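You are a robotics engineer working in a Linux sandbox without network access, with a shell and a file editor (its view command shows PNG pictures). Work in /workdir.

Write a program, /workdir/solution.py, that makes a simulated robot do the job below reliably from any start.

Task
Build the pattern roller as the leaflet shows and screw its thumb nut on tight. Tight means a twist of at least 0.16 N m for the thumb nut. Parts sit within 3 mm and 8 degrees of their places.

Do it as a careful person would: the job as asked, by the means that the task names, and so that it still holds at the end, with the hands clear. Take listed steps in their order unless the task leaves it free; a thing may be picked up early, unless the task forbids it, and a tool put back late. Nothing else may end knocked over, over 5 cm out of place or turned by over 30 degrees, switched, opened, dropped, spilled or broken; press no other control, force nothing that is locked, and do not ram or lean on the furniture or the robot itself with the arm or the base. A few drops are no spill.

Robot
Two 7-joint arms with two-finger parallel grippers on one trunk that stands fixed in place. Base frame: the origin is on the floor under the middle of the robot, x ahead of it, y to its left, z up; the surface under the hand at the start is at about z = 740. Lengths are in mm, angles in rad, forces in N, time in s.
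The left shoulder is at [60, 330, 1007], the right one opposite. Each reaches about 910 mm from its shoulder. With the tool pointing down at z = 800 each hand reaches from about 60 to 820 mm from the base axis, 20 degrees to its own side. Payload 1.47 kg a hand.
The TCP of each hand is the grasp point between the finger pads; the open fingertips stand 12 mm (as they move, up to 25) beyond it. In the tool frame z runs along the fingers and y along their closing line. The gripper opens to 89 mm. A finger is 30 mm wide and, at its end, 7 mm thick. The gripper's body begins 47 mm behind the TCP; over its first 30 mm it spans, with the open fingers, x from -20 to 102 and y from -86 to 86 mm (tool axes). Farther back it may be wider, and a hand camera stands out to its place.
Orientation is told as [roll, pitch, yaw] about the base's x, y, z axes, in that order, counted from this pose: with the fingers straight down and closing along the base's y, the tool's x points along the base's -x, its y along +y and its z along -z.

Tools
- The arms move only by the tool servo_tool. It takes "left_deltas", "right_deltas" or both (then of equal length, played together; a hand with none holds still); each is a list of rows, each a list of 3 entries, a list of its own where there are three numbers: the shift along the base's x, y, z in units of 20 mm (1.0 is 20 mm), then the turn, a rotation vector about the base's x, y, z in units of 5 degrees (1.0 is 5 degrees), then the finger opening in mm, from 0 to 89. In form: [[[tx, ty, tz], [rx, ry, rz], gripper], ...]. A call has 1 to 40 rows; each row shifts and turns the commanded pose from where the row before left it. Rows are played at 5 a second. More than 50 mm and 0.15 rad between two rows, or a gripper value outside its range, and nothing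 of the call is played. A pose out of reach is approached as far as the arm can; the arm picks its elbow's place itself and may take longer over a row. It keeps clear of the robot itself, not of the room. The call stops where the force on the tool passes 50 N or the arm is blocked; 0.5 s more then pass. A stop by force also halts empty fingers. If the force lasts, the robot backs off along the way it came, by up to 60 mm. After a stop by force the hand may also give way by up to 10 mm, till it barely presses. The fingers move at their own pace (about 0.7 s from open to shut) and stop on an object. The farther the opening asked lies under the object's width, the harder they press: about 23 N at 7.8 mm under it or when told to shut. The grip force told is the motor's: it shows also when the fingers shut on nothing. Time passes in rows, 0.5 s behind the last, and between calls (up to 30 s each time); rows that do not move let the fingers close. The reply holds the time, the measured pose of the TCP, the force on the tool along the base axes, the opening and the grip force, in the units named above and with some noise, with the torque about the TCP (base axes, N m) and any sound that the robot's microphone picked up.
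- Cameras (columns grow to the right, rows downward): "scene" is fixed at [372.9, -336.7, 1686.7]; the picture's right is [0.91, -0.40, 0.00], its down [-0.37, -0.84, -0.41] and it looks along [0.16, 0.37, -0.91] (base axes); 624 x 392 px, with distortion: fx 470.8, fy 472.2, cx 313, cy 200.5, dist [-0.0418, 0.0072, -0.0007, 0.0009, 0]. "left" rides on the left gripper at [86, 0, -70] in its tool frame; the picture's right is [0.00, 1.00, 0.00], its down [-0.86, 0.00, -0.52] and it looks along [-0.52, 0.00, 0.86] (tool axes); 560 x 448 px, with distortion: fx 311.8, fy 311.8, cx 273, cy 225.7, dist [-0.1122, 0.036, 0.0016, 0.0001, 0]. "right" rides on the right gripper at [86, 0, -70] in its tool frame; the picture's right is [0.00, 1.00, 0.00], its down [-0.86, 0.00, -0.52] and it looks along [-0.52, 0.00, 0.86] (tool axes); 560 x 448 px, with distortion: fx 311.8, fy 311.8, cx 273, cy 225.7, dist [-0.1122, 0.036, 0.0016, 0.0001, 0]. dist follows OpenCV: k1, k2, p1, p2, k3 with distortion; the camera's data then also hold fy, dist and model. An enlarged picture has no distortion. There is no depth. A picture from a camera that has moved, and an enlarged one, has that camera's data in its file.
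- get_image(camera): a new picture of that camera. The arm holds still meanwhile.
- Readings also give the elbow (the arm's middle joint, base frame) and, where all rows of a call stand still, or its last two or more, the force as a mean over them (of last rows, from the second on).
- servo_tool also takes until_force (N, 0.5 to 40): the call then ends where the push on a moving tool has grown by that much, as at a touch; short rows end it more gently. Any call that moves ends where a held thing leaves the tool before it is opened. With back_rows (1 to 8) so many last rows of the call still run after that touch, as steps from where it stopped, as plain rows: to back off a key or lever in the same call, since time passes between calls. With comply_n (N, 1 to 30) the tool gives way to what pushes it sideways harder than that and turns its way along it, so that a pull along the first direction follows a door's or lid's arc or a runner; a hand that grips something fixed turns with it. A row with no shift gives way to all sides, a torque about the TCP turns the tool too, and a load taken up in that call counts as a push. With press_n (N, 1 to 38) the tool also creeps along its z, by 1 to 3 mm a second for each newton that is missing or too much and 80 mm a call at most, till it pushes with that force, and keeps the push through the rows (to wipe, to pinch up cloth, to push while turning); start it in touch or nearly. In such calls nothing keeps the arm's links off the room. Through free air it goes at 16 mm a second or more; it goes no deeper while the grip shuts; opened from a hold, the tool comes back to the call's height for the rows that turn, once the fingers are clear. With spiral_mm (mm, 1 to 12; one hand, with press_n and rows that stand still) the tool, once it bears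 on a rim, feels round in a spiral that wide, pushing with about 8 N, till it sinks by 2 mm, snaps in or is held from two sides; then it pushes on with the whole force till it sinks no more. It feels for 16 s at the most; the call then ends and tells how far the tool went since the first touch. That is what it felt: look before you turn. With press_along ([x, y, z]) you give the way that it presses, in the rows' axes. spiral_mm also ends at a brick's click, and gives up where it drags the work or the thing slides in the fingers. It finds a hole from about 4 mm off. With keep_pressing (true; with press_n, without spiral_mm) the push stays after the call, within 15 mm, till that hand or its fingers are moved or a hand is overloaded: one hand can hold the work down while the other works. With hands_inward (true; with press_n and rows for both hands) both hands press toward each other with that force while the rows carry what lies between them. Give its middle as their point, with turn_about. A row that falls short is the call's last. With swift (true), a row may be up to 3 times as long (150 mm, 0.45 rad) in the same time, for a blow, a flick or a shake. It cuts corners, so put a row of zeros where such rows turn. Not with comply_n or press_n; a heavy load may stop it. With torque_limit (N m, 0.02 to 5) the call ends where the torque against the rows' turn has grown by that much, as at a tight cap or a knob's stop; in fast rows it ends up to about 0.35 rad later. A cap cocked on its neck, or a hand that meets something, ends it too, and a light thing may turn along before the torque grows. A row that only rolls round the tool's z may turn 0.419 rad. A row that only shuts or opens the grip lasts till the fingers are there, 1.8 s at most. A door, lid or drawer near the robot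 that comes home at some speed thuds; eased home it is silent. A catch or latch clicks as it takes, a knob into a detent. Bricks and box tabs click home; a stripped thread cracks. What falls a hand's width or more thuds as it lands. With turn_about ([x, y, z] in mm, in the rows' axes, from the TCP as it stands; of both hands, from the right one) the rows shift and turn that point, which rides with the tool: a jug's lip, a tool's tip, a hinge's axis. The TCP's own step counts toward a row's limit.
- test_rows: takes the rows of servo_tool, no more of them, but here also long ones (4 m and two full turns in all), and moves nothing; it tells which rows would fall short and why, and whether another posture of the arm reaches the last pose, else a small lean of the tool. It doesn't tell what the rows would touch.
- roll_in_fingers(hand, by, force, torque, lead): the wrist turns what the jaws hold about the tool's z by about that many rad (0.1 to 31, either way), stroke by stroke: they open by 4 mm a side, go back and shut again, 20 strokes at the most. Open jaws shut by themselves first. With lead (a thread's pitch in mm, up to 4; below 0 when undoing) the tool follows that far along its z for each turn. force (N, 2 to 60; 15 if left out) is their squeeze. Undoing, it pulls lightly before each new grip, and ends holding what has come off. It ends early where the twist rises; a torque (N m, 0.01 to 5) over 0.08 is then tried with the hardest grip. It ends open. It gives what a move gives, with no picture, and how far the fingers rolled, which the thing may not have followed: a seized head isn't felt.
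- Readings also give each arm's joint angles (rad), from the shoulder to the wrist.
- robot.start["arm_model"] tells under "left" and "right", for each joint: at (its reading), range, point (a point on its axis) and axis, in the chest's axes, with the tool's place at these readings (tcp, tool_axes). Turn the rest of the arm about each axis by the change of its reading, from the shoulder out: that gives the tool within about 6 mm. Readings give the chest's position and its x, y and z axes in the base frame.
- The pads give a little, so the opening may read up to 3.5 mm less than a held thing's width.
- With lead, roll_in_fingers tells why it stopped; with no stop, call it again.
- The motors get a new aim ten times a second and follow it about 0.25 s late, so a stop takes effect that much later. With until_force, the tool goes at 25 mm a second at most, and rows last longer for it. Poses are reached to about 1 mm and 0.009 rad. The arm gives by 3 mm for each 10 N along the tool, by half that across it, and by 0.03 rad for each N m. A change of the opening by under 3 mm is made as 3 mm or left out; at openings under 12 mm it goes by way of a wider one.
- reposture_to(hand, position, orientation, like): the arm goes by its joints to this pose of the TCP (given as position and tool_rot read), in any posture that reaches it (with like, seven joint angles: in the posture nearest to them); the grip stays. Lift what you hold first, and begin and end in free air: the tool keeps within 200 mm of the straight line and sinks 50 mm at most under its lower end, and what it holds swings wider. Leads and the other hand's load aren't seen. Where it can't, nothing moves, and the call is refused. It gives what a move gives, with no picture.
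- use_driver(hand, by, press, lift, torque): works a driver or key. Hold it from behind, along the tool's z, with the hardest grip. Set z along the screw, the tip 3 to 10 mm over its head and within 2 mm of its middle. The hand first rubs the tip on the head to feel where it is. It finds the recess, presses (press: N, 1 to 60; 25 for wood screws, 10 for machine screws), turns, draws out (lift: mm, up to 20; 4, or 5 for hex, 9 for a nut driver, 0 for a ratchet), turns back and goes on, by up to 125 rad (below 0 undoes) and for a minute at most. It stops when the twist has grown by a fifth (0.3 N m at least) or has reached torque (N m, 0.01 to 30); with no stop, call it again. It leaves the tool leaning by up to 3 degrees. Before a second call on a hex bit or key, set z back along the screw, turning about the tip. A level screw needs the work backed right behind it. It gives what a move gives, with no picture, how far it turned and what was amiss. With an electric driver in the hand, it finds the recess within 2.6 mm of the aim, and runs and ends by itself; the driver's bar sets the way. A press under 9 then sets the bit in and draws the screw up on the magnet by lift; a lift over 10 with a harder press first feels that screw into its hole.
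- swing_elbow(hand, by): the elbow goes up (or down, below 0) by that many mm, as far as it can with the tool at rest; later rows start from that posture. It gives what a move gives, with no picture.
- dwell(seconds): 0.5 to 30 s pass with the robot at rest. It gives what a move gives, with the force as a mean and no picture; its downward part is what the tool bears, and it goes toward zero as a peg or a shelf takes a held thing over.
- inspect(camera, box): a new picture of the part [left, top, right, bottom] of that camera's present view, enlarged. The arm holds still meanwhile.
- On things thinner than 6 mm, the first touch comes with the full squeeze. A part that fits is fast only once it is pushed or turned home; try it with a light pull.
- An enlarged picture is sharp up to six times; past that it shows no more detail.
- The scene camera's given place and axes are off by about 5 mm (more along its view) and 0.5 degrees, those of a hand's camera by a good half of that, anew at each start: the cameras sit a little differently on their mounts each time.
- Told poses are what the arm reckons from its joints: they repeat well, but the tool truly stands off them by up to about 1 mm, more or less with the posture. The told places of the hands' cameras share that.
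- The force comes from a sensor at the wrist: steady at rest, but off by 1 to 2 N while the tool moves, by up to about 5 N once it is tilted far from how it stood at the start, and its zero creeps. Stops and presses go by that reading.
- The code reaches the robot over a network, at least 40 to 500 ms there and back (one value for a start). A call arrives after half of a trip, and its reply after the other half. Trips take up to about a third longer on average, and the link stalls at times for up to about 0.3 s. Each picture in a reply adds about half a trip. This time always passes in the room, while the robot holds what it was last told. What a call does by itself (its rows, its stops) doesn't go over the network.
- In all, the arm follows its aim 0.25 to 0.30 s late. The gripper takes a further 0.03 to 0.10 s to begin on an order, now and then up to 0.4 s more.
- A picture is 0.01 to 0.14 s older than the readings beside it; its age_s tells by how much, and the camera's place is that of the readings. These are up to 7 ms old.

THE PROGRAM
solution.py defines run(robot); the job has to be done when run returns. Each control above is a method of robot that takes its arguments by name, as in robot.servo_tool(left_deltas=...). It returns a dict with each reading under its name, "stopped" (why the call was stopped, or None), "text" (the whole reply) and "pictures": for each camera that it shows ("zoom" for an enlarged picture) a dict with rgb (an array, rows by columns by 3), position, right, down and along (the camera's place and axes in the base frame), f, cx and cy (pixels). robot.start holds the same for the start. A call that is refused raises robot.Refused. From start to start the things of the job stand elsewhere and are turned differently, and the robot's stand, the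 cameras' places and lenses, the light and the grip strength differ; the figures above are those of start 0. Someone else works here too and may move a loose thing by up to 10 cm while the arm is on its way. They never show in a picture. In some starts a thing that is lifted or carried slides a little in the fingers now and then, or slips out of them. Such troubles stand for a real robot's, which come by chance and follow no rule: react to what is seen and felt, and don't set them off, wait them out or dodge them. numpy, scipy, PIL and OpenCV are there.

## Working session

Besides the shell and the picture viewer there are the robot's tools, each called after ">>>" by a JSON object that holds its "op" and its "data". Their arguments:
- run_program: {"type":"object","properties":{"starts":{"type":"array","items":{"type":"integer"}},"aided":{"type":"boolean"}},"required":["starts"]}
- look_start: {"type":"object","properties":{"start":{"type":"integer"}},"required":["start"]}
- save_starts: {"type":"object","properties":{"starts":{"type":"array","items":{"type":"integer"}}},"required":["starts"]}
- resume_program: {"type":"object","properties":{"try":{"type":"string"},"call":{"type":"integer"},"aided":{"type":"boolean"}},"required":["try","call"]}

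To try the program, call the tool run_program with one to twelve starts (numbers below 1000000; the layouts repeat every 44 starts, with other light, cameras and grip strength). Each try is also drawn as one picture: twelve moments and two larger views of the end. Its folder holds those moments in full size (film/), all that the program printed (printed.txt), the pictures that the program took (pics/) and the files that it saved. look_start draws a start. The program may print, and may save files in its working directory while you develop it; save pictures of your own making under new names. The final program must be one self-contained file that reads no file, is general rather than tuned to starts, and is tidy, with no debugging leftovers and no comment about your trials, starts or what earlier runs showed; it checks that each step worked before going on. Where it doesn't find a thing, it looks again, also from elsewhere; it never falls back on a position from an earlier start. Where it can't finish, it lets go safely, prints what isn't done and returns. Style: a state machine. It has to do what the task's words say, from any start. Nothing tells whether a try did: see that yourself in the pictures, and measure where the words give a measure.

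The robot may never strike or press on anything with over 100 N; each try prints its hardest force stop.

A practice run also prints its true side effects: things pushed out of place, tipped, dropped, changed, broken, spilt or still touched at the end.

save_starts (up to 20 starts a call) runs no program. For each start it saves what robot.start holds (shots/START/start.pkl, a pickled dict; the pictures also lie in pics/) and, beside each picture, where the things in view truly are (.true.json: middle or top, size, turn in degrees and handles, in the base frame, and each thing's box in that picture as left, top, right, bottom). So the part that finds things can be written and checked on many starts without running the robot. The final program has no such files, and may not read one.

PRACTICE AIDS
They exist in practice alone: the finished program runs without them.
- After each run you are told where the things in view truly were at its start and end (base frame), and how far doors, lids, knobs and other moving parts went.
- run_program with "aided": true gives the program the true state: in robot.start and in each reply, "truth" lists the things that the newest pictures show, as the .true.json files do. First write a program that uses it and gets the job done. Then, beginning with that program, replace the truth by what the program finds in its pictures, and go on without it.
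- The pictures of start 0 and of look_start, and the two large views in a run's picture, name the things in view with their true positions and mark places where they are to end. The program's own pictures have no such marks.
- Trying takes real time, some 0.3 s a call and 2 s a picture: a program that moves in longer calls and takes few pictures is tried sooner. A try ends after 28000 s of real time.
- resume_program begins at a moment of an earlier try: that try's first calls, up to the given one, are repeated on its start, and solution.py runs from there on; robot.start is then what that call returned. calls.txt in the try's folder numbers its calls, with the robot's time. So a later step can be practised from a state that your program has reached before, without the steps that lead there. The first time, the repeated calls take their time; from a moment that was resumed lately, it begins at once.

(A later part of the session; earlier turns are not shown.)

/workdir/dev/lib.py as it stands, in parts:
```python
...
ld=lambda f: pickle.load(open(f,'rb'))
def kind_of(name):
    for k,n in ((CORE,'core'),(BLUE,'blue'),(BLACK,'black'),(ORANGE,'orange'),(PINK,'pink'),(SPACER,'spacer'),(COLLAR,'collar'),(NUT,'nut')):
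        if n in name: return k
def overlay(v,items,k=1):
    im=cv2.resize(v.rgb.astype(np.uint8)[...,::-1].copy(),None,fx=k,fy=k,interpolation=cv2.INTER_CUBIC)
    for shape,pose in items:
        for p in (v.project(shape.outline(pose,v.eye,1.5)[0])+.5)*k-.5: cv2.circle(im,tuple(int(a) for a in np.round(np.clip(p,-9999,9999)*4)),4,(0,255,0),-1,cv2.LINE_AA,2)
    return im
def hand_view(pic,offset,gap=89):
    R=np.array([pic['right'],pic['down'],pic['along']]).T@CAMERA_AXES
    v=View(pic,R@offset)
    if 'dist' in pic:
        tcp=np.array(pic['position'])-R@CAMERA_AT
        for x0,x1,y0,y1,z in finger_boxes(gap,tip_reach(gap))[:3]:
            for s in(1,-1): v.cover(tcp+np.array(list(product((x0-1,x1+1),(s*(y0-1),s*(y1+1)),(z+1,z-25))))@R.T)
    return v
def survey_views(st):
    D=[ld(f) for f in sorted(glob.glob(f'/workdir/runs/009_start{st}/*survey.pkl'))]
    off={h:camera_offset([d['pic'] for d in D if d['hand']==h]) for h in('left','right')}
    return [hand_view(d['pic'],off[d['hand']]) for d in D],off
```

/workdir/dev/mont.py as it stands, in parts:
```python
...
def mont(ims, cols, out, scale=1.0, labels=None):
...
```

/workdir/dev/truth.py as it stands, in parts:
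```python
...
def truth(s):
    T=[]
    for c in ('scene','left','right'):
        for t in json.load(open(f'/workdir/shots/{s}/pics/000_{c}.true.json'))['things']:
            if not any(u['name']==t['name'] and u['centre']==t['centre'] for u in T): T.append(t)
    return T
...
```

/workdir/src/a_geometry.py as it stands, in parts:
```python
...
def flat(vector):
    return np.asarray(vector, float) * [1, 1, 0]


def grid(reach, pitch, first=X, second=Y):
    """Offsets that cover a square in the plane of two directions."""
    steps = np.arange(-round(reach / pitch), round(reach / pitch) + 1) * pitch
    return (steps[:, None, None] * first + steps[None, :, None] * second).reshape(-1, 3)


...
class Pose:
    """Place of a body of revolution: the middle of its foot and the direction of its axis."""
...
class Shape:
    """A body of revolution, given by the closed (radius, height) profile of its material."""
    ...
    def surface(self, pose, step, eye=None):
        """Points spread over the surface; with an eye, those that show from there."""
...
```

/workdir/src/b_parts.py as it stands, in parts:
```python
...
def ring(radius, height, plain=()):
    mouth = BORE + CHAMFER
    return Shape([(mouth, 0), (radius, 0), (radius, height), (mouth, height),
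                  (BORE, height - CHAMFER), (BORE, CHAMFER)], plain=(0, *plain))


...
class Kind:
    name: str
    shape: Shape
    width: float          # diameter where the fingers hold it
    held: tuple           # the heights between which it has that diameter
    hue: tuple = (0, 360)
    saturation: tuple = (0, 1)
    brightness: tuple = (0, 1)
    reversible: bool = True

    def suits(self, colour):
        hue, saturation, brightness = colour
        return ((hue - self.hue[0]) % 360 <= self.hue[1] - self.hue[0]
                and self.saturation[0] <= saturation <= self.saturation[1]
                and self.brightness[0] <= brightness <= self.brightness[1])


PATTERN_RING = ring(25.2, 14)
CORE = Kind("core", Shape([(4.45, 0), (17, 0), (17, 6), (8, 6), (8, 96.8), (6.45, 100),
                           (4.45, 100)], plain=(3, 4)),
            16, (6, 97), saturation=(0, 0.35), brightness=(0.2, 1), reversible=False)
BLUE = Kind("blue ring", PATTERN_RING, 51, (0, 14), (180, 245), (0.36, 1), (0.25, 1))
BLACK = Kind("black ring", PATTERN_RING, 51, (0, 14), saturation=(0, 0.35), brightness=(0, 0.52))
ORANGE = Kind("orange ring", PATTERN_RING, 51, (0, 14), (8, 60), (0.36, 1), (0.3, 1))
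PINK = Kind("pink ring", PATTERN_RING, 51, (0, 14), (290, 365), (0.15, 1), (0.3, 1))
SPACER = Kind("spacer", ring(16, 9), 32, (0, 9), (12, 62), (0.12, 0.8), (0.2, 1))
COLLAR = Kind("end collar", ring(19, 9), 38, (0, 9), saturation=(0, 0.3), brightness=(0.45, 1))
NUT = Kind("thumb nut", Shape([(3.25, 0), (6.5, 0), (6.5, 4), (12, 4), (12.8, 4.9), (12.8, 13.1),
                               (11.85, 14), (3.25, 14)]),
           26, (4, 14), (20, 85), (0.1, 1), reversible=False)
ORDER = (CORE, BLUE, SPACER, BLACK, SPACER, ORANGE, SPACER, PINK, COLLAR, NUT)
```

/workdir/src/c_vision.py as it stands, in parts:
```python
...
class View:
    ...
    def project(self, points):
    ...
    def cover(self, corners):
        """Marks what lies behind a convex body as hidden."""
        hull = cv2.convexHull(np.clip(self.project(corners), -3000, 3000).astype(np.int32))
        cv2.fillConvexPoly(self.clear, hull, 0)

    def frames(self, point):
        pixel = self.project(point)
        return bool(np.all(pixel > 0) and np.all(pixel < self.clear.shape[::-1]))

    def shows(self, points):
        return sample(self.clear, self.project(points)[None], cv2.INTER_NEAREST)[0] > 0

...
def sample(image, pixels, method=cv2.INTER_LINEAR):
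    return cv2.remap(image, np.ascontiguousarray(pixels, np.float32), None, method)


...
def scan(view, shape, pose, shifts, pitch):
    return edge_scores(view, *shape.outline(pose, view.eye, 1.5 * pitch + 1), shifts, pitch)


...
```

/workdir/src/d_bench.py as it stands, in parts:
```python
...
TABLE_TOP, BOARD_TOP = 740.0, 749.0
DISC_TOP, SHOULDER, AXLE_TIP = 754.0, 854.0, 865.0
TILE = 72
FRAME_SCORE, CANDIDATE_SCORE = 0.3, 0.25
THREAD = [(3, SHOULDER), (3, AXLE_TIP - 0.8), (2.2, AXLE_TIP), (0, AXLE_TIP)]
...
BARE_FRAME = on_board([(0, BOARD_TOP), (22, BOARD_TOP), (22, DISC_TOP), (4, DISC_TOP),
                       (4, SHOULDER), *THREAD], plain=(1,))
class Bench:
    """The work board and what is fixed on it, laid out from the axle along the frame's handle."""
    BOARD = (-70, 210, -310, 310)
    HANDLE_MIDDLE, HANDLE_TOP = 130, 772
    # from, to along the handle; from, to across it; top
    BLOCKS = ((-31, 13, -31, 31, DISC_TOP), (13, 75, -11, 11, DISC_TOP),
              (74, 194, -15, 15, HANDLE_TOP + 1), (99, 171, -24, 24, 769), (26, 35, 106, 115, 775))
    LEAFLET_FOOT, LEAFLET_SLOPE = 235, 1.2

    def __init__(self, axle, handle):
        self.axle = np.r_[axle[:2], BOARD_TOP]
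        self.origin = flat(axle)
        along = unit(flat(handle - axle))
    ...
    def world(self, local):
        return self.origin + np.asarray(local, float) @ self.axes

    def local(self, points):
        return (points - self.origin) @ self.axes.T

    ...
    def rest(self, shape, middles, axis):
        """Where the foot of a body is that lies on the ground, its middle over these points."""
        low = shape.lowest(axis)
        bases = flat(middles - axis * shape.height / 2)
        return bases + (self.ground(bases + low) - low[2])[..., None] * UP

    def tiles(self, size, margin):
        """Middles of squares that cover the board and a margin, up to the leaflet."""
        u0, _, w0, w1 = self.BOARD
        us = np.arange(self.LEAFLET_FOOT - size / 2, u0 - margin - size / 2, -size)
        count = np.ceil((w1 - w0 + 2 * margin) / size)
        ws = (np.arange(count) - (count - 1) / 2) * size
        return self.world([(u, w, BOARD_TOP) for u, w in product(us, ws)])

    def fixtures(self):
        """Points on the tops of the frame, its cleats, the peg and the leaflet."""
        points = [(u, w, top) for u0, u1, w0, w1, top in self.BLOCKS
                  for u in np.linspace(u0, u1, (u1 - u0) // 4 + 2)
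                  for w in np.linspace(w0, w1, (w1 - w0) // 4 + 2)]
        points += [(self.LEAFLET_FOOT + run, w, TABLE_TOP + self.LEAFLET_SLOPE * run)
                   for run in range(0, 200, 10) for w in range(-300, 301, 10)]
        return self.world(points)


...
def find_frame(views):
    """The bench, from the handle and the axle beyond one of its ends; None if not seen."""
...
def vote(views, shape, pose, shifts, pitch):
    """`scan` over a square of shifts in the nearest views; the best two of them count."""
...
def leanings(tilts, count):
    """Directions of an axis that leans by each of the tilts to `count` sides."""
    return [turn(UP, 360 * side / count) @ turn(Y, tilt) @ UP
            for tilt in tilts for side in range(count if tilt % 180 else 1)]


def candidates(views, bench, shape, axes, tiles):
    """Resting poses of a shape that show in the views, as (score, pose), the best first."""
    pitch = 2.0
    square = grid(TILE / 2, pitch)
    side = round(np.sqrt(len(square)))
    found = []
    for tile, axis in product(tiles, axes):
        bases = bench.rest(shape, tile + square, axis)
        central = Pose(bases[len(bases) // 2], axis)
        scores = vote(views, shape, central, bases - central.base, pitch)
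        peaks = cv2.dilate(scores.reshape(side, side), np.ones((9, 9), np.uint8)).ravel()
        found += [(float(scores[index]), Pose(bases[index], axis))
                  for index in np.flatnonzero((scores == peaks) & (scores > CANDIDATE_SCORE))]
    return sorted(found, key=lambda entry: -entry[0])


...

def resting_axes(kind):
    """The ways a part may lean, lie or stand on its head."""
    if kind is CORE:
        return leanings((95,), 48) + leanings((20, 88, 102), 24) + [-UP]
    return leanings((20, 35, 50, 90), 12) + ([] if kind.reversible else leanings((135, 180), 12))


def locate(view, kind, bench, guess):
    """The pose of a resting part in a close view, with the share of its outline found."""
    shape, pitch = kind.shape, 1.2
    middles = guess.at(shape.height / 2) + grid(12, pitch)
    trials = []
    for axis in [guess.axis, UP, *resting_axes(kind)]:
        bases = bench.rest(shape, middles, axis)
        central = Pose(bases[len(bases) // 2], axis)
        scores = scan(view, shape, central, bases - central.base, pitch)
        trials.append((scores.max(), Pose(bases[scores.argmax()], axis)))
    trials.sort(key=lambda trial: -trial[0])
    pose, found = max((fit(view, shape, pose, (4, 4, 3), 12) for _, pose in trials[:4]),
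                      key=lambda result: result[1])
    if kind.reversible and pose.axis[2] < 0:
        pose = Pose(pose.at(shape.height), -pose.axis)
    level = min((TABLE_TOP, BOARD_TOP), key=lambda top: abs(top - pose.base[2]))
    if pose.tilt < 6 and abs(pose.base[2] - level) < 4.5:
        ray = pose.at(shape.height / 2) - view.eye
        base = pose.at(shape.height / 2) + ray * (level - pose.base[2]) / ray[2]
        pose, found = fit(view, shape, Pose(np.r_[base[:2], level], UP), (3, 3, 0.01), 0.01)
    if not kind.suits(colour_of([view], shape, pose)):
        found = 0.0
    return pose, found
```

View /workdir/view/m1.png

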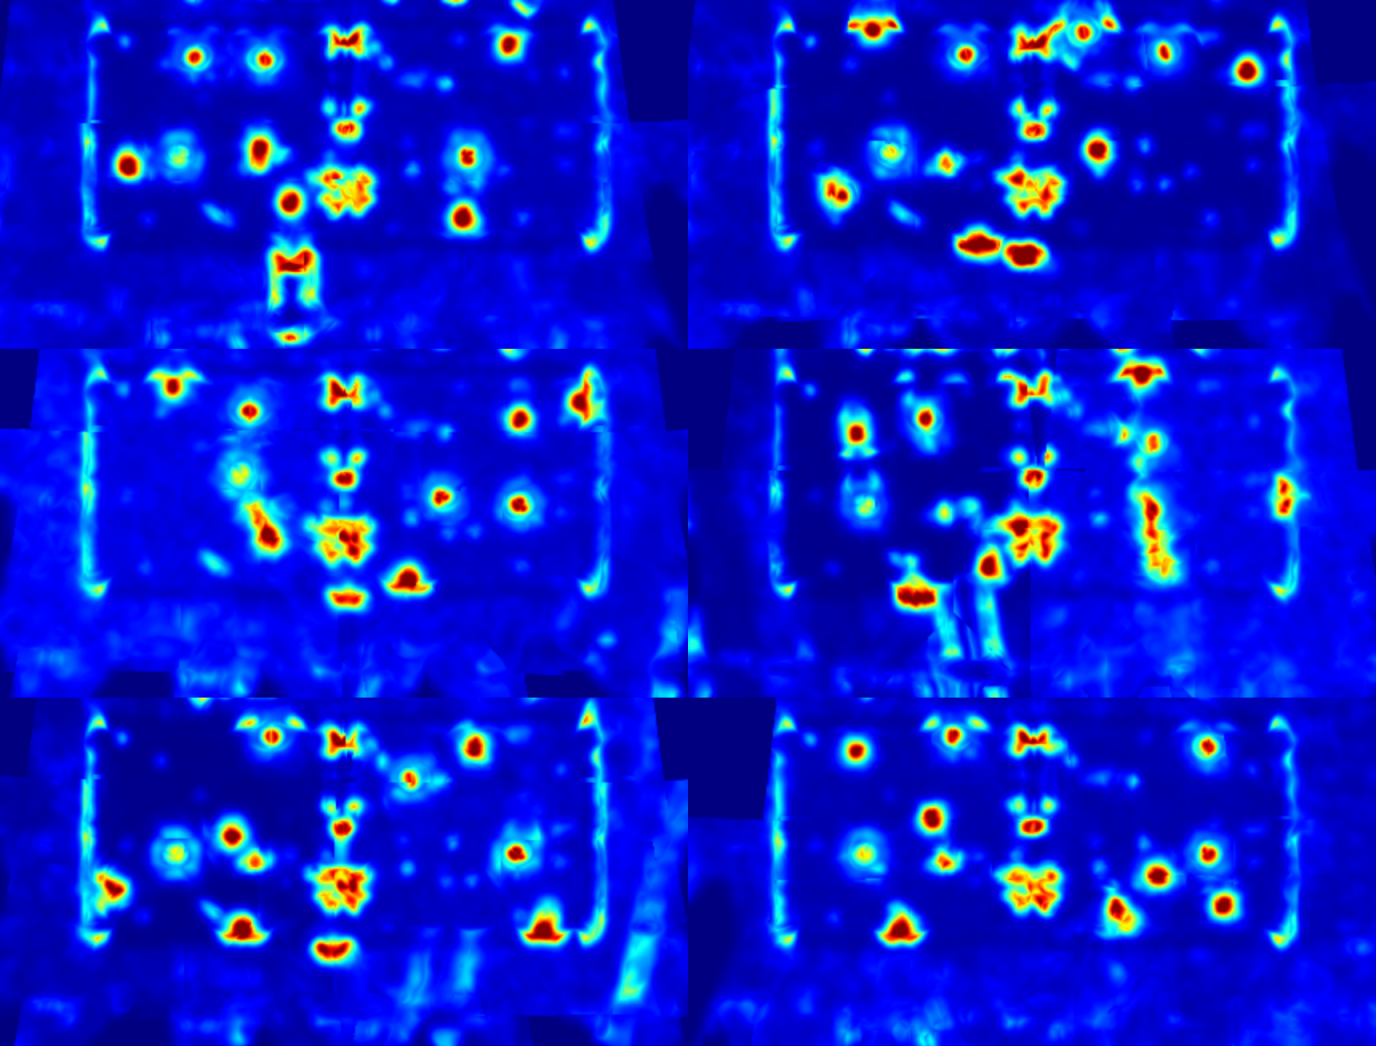

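```bash
cd /workdir && python3 - <<'E'
s=open('src/d_bench.py').read()
a=s.index('def candidates('); 
s=s[:a]+'''def resting_axes(kind):
    """The ways a part may lean, lie or stand on its head."""
    if kind is CORE:
        return leanings((95,), 48) + leanings((20, 88, 102), 24) + [-UP]
    axes = leanings((20, 35, 52, 70), 12) + leanings((90,), 24)
    return axes if kind.reversible else axes + leanings((130, 160, 180), 12)


def candidates(views, bench, shape, axes, places, reach):
    """Resting poses of a shape that show within reach of the places, as (score, shape, pose)."""
    pitch = 2.0
    square = grid(reach, pitch)
    side = round(np.sqrt(len(square)))
    for place, axis in product(places, axes):
        bases = bench.rest(shape, place + square, axis)
        central = Pose(bases[len(bases) // 2], axis)
        scores = vote(views, shape, central, bases - central.base, pitch)
        peaks = cv2.dilate(scores.reshape(side, side), np.ones((9, 9), np.uint8)).ravel()
        for index in np.flatnonzero((scores == peaks) & (scores > LIKELY)):
            yield float(scores[index]), shape, Pose(bases[index], axis)


def cluttered_places(views, bench):
    """Places on and around the board where the views show some small thing."""
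    ground = bench.area(3) + 6 * UP
    pixels = [view.project(ground) for view in views]
    clutter = np.array([sample(view.clutter, at) for view, at in zip(views, pixels)])
    distances = [np.linalg.norm(ground - view.eye, axis=2)
                 + 1000 * (sample(view.clear, at, cv2.INTER_NEAREST) == 0)
                 for view, at in zip(views, pixels)]
    level = np.median(np.take_along_axis(clutter, np.argsort(distances, 0)[:3], 0), 0)
    return ground[(level == cv2.dilate(level, np.ones((9, 9), np.uint8))) & (level > 0.2)]


def colour_of(views, shape, pose):
    view = min(views, key=lambda view: np.linalg.norm(view.eye - pose.base)
               + 1000 * (not view.shows(pose.base[None])[0]))
    return view.colour(shape.surface(pose, 3.0, view.eye))


def locate(view, kind, bench, guess):
    """The pose of a resting part in a close view, or None if it isn't near the guess."""
    shape, pitch = kind.shape, 1.2
    middles = guess.at(shape.height / 2) + grid(12, pitch)
    trials = []
    for axis in [guess.axis, UP, *resting_axes(kind)]:
        bases = bench.rest(shape, middles, axis)
        central = Pose(bases[len(bases) // 2], axis)
        scores = scan(view, shape, central, bases - central.base, pitch)
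        trials.append((scores.max(), Pose(bases[scores.argmax()], axis)))
    trials.sort(key=lambda trial: -trial[0])
    pose, found = max((fit(view, shape, pose, (4, 4, 3), 12) for _, pose in trials[:6]),
                      key=lambda result: result[1])
    if kind.reversible and pose.axis[2] < 0:
        pose = Pose(pose.at(shape.height), -pose.axis)
    level = min((TABLE_TOP, BOARD_TOP), key=lambda top: abs(top - pose.base[2]))
    if pose.tilt < 6 and abs(pose.base[2] - level) < 4.5:
        ray = pose.at(shape.height / 2) - view.eye
        base = pose.at(shape.height / 2) + ray * (level - pose.base[2]) / ray[2]
        pose, found = fit(view, shape, Pose(np.r_[base[:2], level], UP), (3, 3, 0.01), 0.01)
    note("locate", kind.name, pose, found, colour_of([view], shape, pose))
    return pose if found > kind.least_found and kind.suits(colour_of([view], shape, pose)) else None


@dataclass(eq=False)
class Part:
    kind: Kind
    pose: Pose = None

    @property
    def middle(self):
        return self.pose.at(self.kind.shape.height / 2)

    def overlaps(self, points, radius):
        """Whether, seen from above, something that wide at the points would lie well on it."""
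        spine = self.pose.at(np.linspace(0, self.kind.shape.height, 7)[:, None])
        distances = np.linalg.norm(flat(np.atleast_2d(points)[:, None] - spine), axis=2)
        return distances.min() < 0.7 * (radius + self.kind.shape.radius)


class Scene:
    """Where the loose parts lie and which parts are on the axle."""

    def __init__(self, bench):
        self.bench = bench
        self.loose = [Part(kind) for kind in ORDER]
        self.stacked = []
        self.mistaken = []

    def seat(self, count):
        """The pose that a part has on the axle, above the first `count` parts of the order."""
        steps = [6 if kind is CORE else kind.shape.height for kind in ORDER[:count]]
        height = SHOULDER if ORDER[count] is NUT else DISC_TOP + sum(steps)
        return Pose(np.r_[self.bench.axle[:2], height], UP)

    def stack_points(self):
        bodies = [(BARE_FRAME, Pose(self.bench.axle, UP))]
        bodies += [(kind.shape, self.seat(count)) for count, kind in enumerate(self.stacked)]
        return np.concatenate([shape.surface(pose, 4) for shape, pose in bodies])

    def obstacles(self, but):
        """Points on everything that stands on the board or the table, but for one part."""
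        parts = [part.kind.shape.surface(part.pose, 4) for part in self.loose
                 if part is not but and part.pose is not None]
        return np.concatenate([self.bench.fixtures(), self.stack_points(), *parts])

    def update(self, views, complete):
        """Finds the parts that aren't where they were. Views that aren't `complete` can't
        tell that a part is gone, so it then keeps its place unless it shows elsewhere."""
        if self.stacked[1:]:
            for view in views:
                view.cover(self.stack_points())
        missing = [part for part in self.loose if self._is_missing(views, part)]
        shapes = {part.kind.shape for part in missing}
        tiles = self.bench.area(TILE).reshape(-1, 3)
        self._assign(views, missing, lambda kind: kind.sure_score, [
            found for shape in shapes
            for found in candidates(views, self.bench, shape, [UP], tiles, TILE / 2)])
        if not (missing and complete):
            return
        places = [place for place in cluttered_places(views, self.bench)
                  if not self._taken(place, 12, missing)]
        kinds = {part.kind.shape: part.kind for part in missing}
        self._assign(views, missing, lambda kind: LIKELY, [
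            (score - 0.2 * self.bench.on_fixture(pose.at(shape.height / 2)), shape, pose)
            for kind in kinds.values()
            for score, shape, pose in candidates(views, self.bench, kind.shape,
                                                 [UP, *resting_axes(kind)], places,
                                                 max(18, 0.55 * kind.shape.height))])
        for part in missing:
            part.pose = None

    @staticmethod
    def _is_missing(views, part):
        if part.pose is None:
            return True
        outline = part.kind.shape.surface(part.pose, 6)
        showing = [view for view in views if view.shows(outline).mean() > 0.9]
        return bool(showing) and (vote(showing, part.kind.shape, part.pose, grid(4, 2), 2).max()
                                  < 0.8 * part.kind.sure_score)

    def _taken(self, points, radius, missing):
        return any(part.overlaps(points, radius) for part in self.loose if part not in missing)

    def _assign(self, views, missing, least_score, proposals):
        """Gives the best free proposals to the missing parts and takes these off the list."""
        for score, shape, pose in sorted(proposals, key=lambda proposal: -proposal[0]):
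            spine = pose.at(np.linspace(0, shape.height, 7)[:, None])
            takers = [part for part in missing
                      if part.kind.shape is shape and score > least_score(part.kind)
                      and not any(wrong.kind is part.kind and wrong.overlaps(spine, 0)
                                  for wrong in self.mistaken)]
            if not takers or self._taken(spine, shape.radius, missing):
                continue
            colour = colour_of(views, shape, pose)
            takers = [part for part in takers if part.kind.suits(colour)]
            if takers:
                part = min(takers, key=lambda part: 1000 if part.pose is None
                           else np.linalg.norm(part.pose.base - pose.base))
                part.pose = pose
                note("found", part.kind.name, pose, score)
                missing.remove(part)

'''
a=s.index('    def tiles('); b=s.index('    def fixtures(')
s=s[:a]+'''    def area(self, pitch):
        """A grid over the board and the table around it, up to the leaflet."""
        u0, _, w0, w1 = self.BOARD
        us = np.arange(self.LEAFLET_FOOT - pitch / 2, u0 - self.MARGIN - pitch / 2, -pitch)
        ws = np.arange(w0 - self.MARGIN, w1 + self.MARGIN + pitch / 2, pitch)
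        return self.world(np.stack(np.broadcast_arrays(us[:, None], ws, BOARD_TOP), -1))

    def on_fixture(self, point):
        u, w, _ = self.local(point)
        return any(u0 - 2 < u < u1 + 2 and w0 - 2 < w < w1 + 2 for u0, u1, w0, w1, _ in self.BLOCKS)

'''+s[b:]
s=s.replace("    BOARD = (-70, 210, -310, 310)\n","    BOARD = (-70, 210, -310, 310)\n    MARGIN = 200\n")
s=s.replace("FRAME_SCORE, CANDIDATE_SCORE = 0.3, 0.25","FRAME_SCORE, LIKELY = 0.3, 0.38")
open('src/d_bench.py','w').write(s)
s=open('src/b_parts.py').read()
s=s.replace("    reversible: bool = True\n","    reversible: bool = True\n    sure_score: float = 0.73\n    least_found: float = 0.4\n")
a=s.index('PATTERN_RING =')
s=s[:a]+'''PATTERN_RING = ring(25.2, 14)


def pattern_ring(colour, **looks):
    return Kind(f"{colour} ring", PATTERN_RING, 51, (0, 14), sure_score=0.58, least_found=0.22,
                **looks)


CORE = Kind("core", Shape([(4.45, 0), (17, 0), (17, 6), (8, 6), (8, 96.8), (6.45, 100),
                           (4.45, 100)], plain=(3, 4)),
            16, (6, 97), saturation=(0, 0.35), brightness=(0.2, 1), reversible=False,
            sure_score=0.58, least_found=0.35)
BLUE = pattern_ring("blue", hue=(180, 245), saturation=(0.36, 1))
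BLACK = pattern_ring("black", saturation=(0, 0.35), brightness=(0, 0.45))
ORANGE = pattern_ring("orange", hue=(8, 60), saturation=(0.4, 1), brightness=(0.3, 1))
PINK = pattern_ring("pink", hue=(290, 365), saturation=(0.15, 1), brightness=(0.3, 1))
SPACER = Kind("spacer", ring(16, 9), 32, (0, 9), (10, 62), (0.12, 0.8), (0.2, 1))
COLLAR = Kind("end collar", ring(19, 9), 38, (0, 9), saturation=(0, 0.25), brightness=(0.45, 1))
NUT = Kind("thumb nut", Shape([(3.25, 0), (6.5, 0), (6.5, 4), (12, 4), (12.8, 4.9), (12.8, 13.1),
                               (11.85, 14), (3.25, 14)]),
           26, (4, 14), (15, 85), (0.1, 1), reversible=False)
ORDER = (CORE, BLUE, SPACER, BLACK, SPACER, ORANGE, SPACER, PINK, COLLAR, NUT)

'''
open('src/b_parts.py','w').write(s)
E
cat >> dev/lib.py <<'E'
NOTES=[]
def note(*a): NOTES.append(a)
def check(sc,T):
    o=[]
    for p in sc.loose:
        if p.pose is None: o.append(p.kind.name+' NONE'); continue
        c=[t for t in T if kind_of(t['name']) is p.kind]
        if not c: o.append(p.kind.name+' notruth'); continue
        t=min(c,key=lambda t:np.linalg.norm(t['centre']-p.middle)); d=np.linalg.norm((t['centre']-p.middle)[:2]); s=[n[3] for n in NOTES if n[0]=='found' and n[2] is p.pose]
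        o.append(f"{p.kind.name[:3]} {s[-1] if s else 0:.2f} {d:.0f}"+(f" t{p.pose.tilt:.0f}/{t['tilt']}" if t['tilt'] or p.pose.tilt else '')+(' BAD' if d>7 else ''))
    return ' | '.join(o)
E
cat > dev/t4.py <<'E'
import sys; sys.path.insert(0,'dev')
from lib import *
ims=[];lab=[]
for st in (1,2,5,7,9,15,26,28,30,33):
    T=ld(f'runs/009_start{st}/truth.pk'); V,off=survey_views(st); b=find_frame(V); t0=time.time(); sc=Scene(b); sc.update(V,True)
    print(st,f'{time.time()-t0:.0f}s',check(sc,T))
    o=[]
    for f in sorted(glob.glob(f'runs/009_start{st}/*look*.pkl')):
        d=ld(f); k=kind_of(f); v=hand_view(d['pic'],off[d['hand']]); t=min(T,key=lambda t:np.linalg.norm(t['centre']-d['P']))
        part=min([p for p in sc.loose if p.pose is not None],key=lambda p:np.linalg.norm(p.middle-d['P']))
        locate(v,k,b,part.pose); _,_,p,q,c=NOTES[-1]; m=p.at(k.shape.height/2)
        o.append(f"{k.name[:3]} {q:.2f} {np.linalg.norm((m-t['centre'])[:2]):.1f} t{p.tilt:.0f}/{t['tilt']}")
        if t['tilt']>80: ims.append(overlay(v,[(k.shape,p)])); lab.append(st)
    print('      ',' | '.join(o))
mont(ims,4,'view/m1.png',.7,lab)
E
python3 dev/t4.py
```

```text
1 41s cor 0.88 1 t95/95 | blu 0.82 0 | spa 0.85 1 | bla 0.63 2 | spa 0.84 1 | ora 0.83 0 | spa 0.79 1 | pin 0.85 2 | end 0.88 1 | thu 0.86 1
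       cor 0.84 1.6 t95/95 | cor 0.84 1.8 t95/95 | bla 0.42 1.6 t0/0 | end 0.87 2.0 t0/0 | thu 0.83 1.8 t0/0
2 13s cor 0.71 4 | blu 0.80 2 | spa 0.84 2 | bla 0.69 3 | spa 0.82 3 | ora 0.85 3 | spa 0.77 2 | pin 0.86 1 | end 0.92 1 | thu 0.73 3 t20/18
       bla 0.41 1.9 t0/0 | end 0.84 1.5 t0/0 | thu 0.80 2.0 t18/18 | thu 0.85 2.5 t18/18 | cor 0.82 3.4 t0/0 | cor 0.75 3.4 t0/0
5 13s cor 0.78 2 | blu 0.83 1 | spa 0.84 2 | bla 0.68 1 | spa 0.80 2 | ora 0.77 1 | spa 0.76 2 t20/24 | pin 0.81 1 | end 0.89 0 | thu 0.84 3
       bla 0.42 0.2 t0/0 | spa 0.87 0.3 t24/24 | spa 0.88 0.3 t22/24 | end 0.86 0.3 t0/0 | thu 0.83 0.3 t0/0 | cor 0.68 1.6 t0/0 | cor 0.46 1.8 t0/0
7 19s cor 0.78 2 | blu 0.77 0 | spa 0.91 1 | bla 0.66 1 | spa 0.82 3 | ora 0.80 3 | spa 0.81 3 | pin 0.86 2 | end 0.93 1 | thu 0.78 1 t20/19
       cor 0.92 1.6 t0/0 | cor 0.83 1.9 t0/0 | bla 0.46 1.5 t0/0 | end 0.87 1.6 t0/0 | thu 0.83 1.4 t19/19 | thu 0.86 1.6 t19/19
9 6s cor 0.77 2 | blu 0.82 2 | spa 0.86 2 | bla 0.68 1 | spa 0.85 2 | ora 0.81 1 | spa 0.82 2 | pin 0.84 1 | end 0.88 0 | thu 0.84 3
       bla 0.45 0.7 t0/0 | end 0.88 0.6 t0/0 | thu 0.83 0.9 t0/0 | cor 0.82 1.1 t0/0 | cor 0.76 1.1 t0/0
15 11s cor 0.71 1 | blu 0.84 2 | spa 0.84 0 | bla 0.64 3 | spa 0.75 2 | ora 0.82 1 | spa 0.73 2 t35/32 | pin 0.83 3 | end 0.90 3 | thu 0.82 2
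       bla 0.48 1.6 t0/0 | end 0.88 1.9 t0/0 | cor 0.85 1.0 t0/0 | cor 0.77 0.6 t0/0 | spa 0.85 0.1 t32/32 | spa 0.86 0.4 t31/32 | thu 0.84 0.8 t0/0
26 15s cor 0.75 2 | blu 0.80 3 | spa 0.85 1 | bla 0.70 3 | spa 0.82 2 | ora 0.82 3 | spa 0.79 2 | pin 0.87 2 | end 0.91 2 | thu 0.57 2 t52/51
       cor 0.71 0.8 t0/0 | cor 0.63 1.0 t0/0 | bla 0.43 1.0 t0/0 | end 0.87 1.0 t0/0 | thu 0.73 1.9 t51/51 | thu 0.73 0.9 t51/51
28 11s cor 0.75 3 | blu 0.79 2 | spa 0.81 1 | bla 0.70 3 | spa 0.77 2 | ora 0.81 3 | spa 0.40 390 t90/0 BAD | pin 0.81 1 | end 0.92 2 | thu 0.80 4
       bla 0.39 1.7 t0/0 | end 0.87 1.8 t0/0 | thu 0.84 1.6 t0/0 | cor 0.71 0.8 t0/0 | cor 0.71 0.3 t0/0 | spa 0.00 93.8 t0/35 | spa 0.00 93.8 t0/35
30 17s cor 0.74 2 | blu 0.83 1 | spa 0.85 1 | bla 0.66 0 | spa 0.84 1 | ora 0.82 2 | spa 0.81 3 | pin 0.85 2 | end 0.87 2 | thu 0.42 1 t90/90
       cor 0.73 1.5 t0/0 | cor 0.58 1.6 t0/0 | bla 0.41 1.2 t0/0 | end 0.84 1.3 t0/0 | thu 0.73 1.1 t90/90 | thu 0.64 1.4 t90/90
33 18s cor 0.78 2 | blu 0.76 1 | spa 0.79 1 | bla 0.68 2 | spa 0.84 3 t20/27 | ora 0.78 2 | spa 0.62 1 t35/32 | pin 0.85 3 | end 0.91 2 | thu 0.85 2
       spa 0.82 1.8 t27/27 | spa 0.83 1.9 t22/27 | bla 0.38 0.8 t10/0 | end 0.83 1.7 t0/0 | thu 0.84 1.6 t0/0 | cor 0.75 0.5 t0/0 | cor 0.72 0.4 t0/0 | spa 0.79 0.5 t32/32 | spa 0.80 0.6 t32/32
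```

View /workdir/view/m1.png

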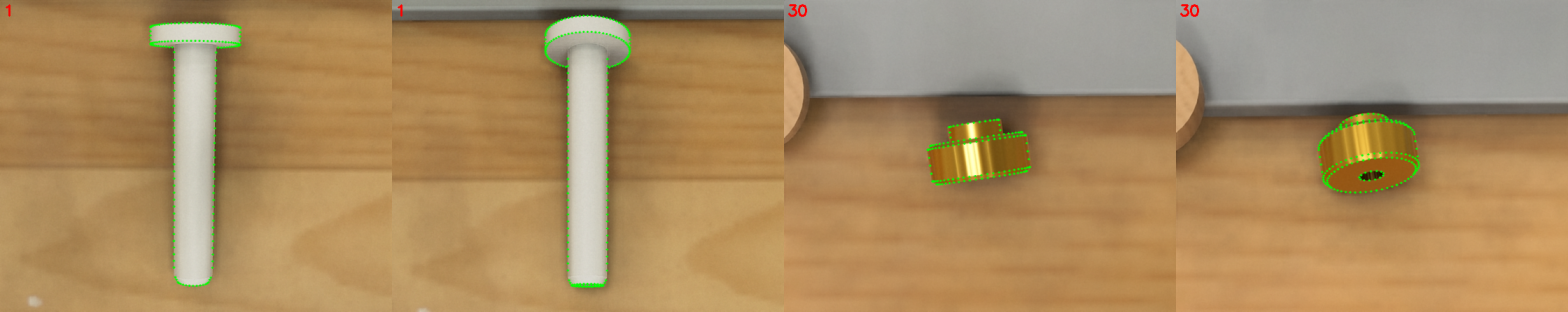

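```bash
cd /workdir && cat > dev/t5.py <<'E'
import sys; sys.path.insert(0,'dev')
from lib import *
V,off=survey_views(28); b=find_frame(V); c=np.array([661,-412,753.]); ims=[]
P=cluttered_places(V,b); print(len(P),np.sort(np.linalg.norm(P-c,axis=1))[:3])
pose=Pose(c-4.5*np.array([0,-.58,.82]),np.array([0,-.58,.82]))
for v in sorted(V,key=lambda v:np.linalg.norm(v.eye-c))[:4]:
    u=v.project(c); print(v.eye,u,v.frames(c),v.shows(c[None]),sample(v.clutter,u[None,None]),scan(v,SPACER.shape,pose,grid(6,2),2).max())
    ims.append(v.rgb.astype(np.uint8)[...,::-1]*np.where(v.clear>0,1,.5)[...,None])
print(sorted([(round(s,2),round(p.tilt)) for s,_,p in candidates(V,b,SPACER.shape,resting_axes(SPACER),[c],18)])[-5:])
mont([i.astype(np.uint8) for i in ims],4,'view/m1.png',.8)
E
python3 dev/t5.py
```

```text
23 [ 10.25  97.65 202.92]
[ 690.74 -297.44 1061.6 ] [388.26 207.1 ] True [ True] [[0.3]] 0.47520375
[ 500.24 -299.93 1062.49] [390.17   9.69] True [ True] [[0.2]] 0.33226535
[ 688.62  -97.14 1061.9 ] [568.03 209.66] False [False] [[0.]] 0.09939158
[ 499.95  -98.92 1061.98] [589.82  14.2 ] False [False] [[0.]] 0.0
[(0.4, 35)]
```

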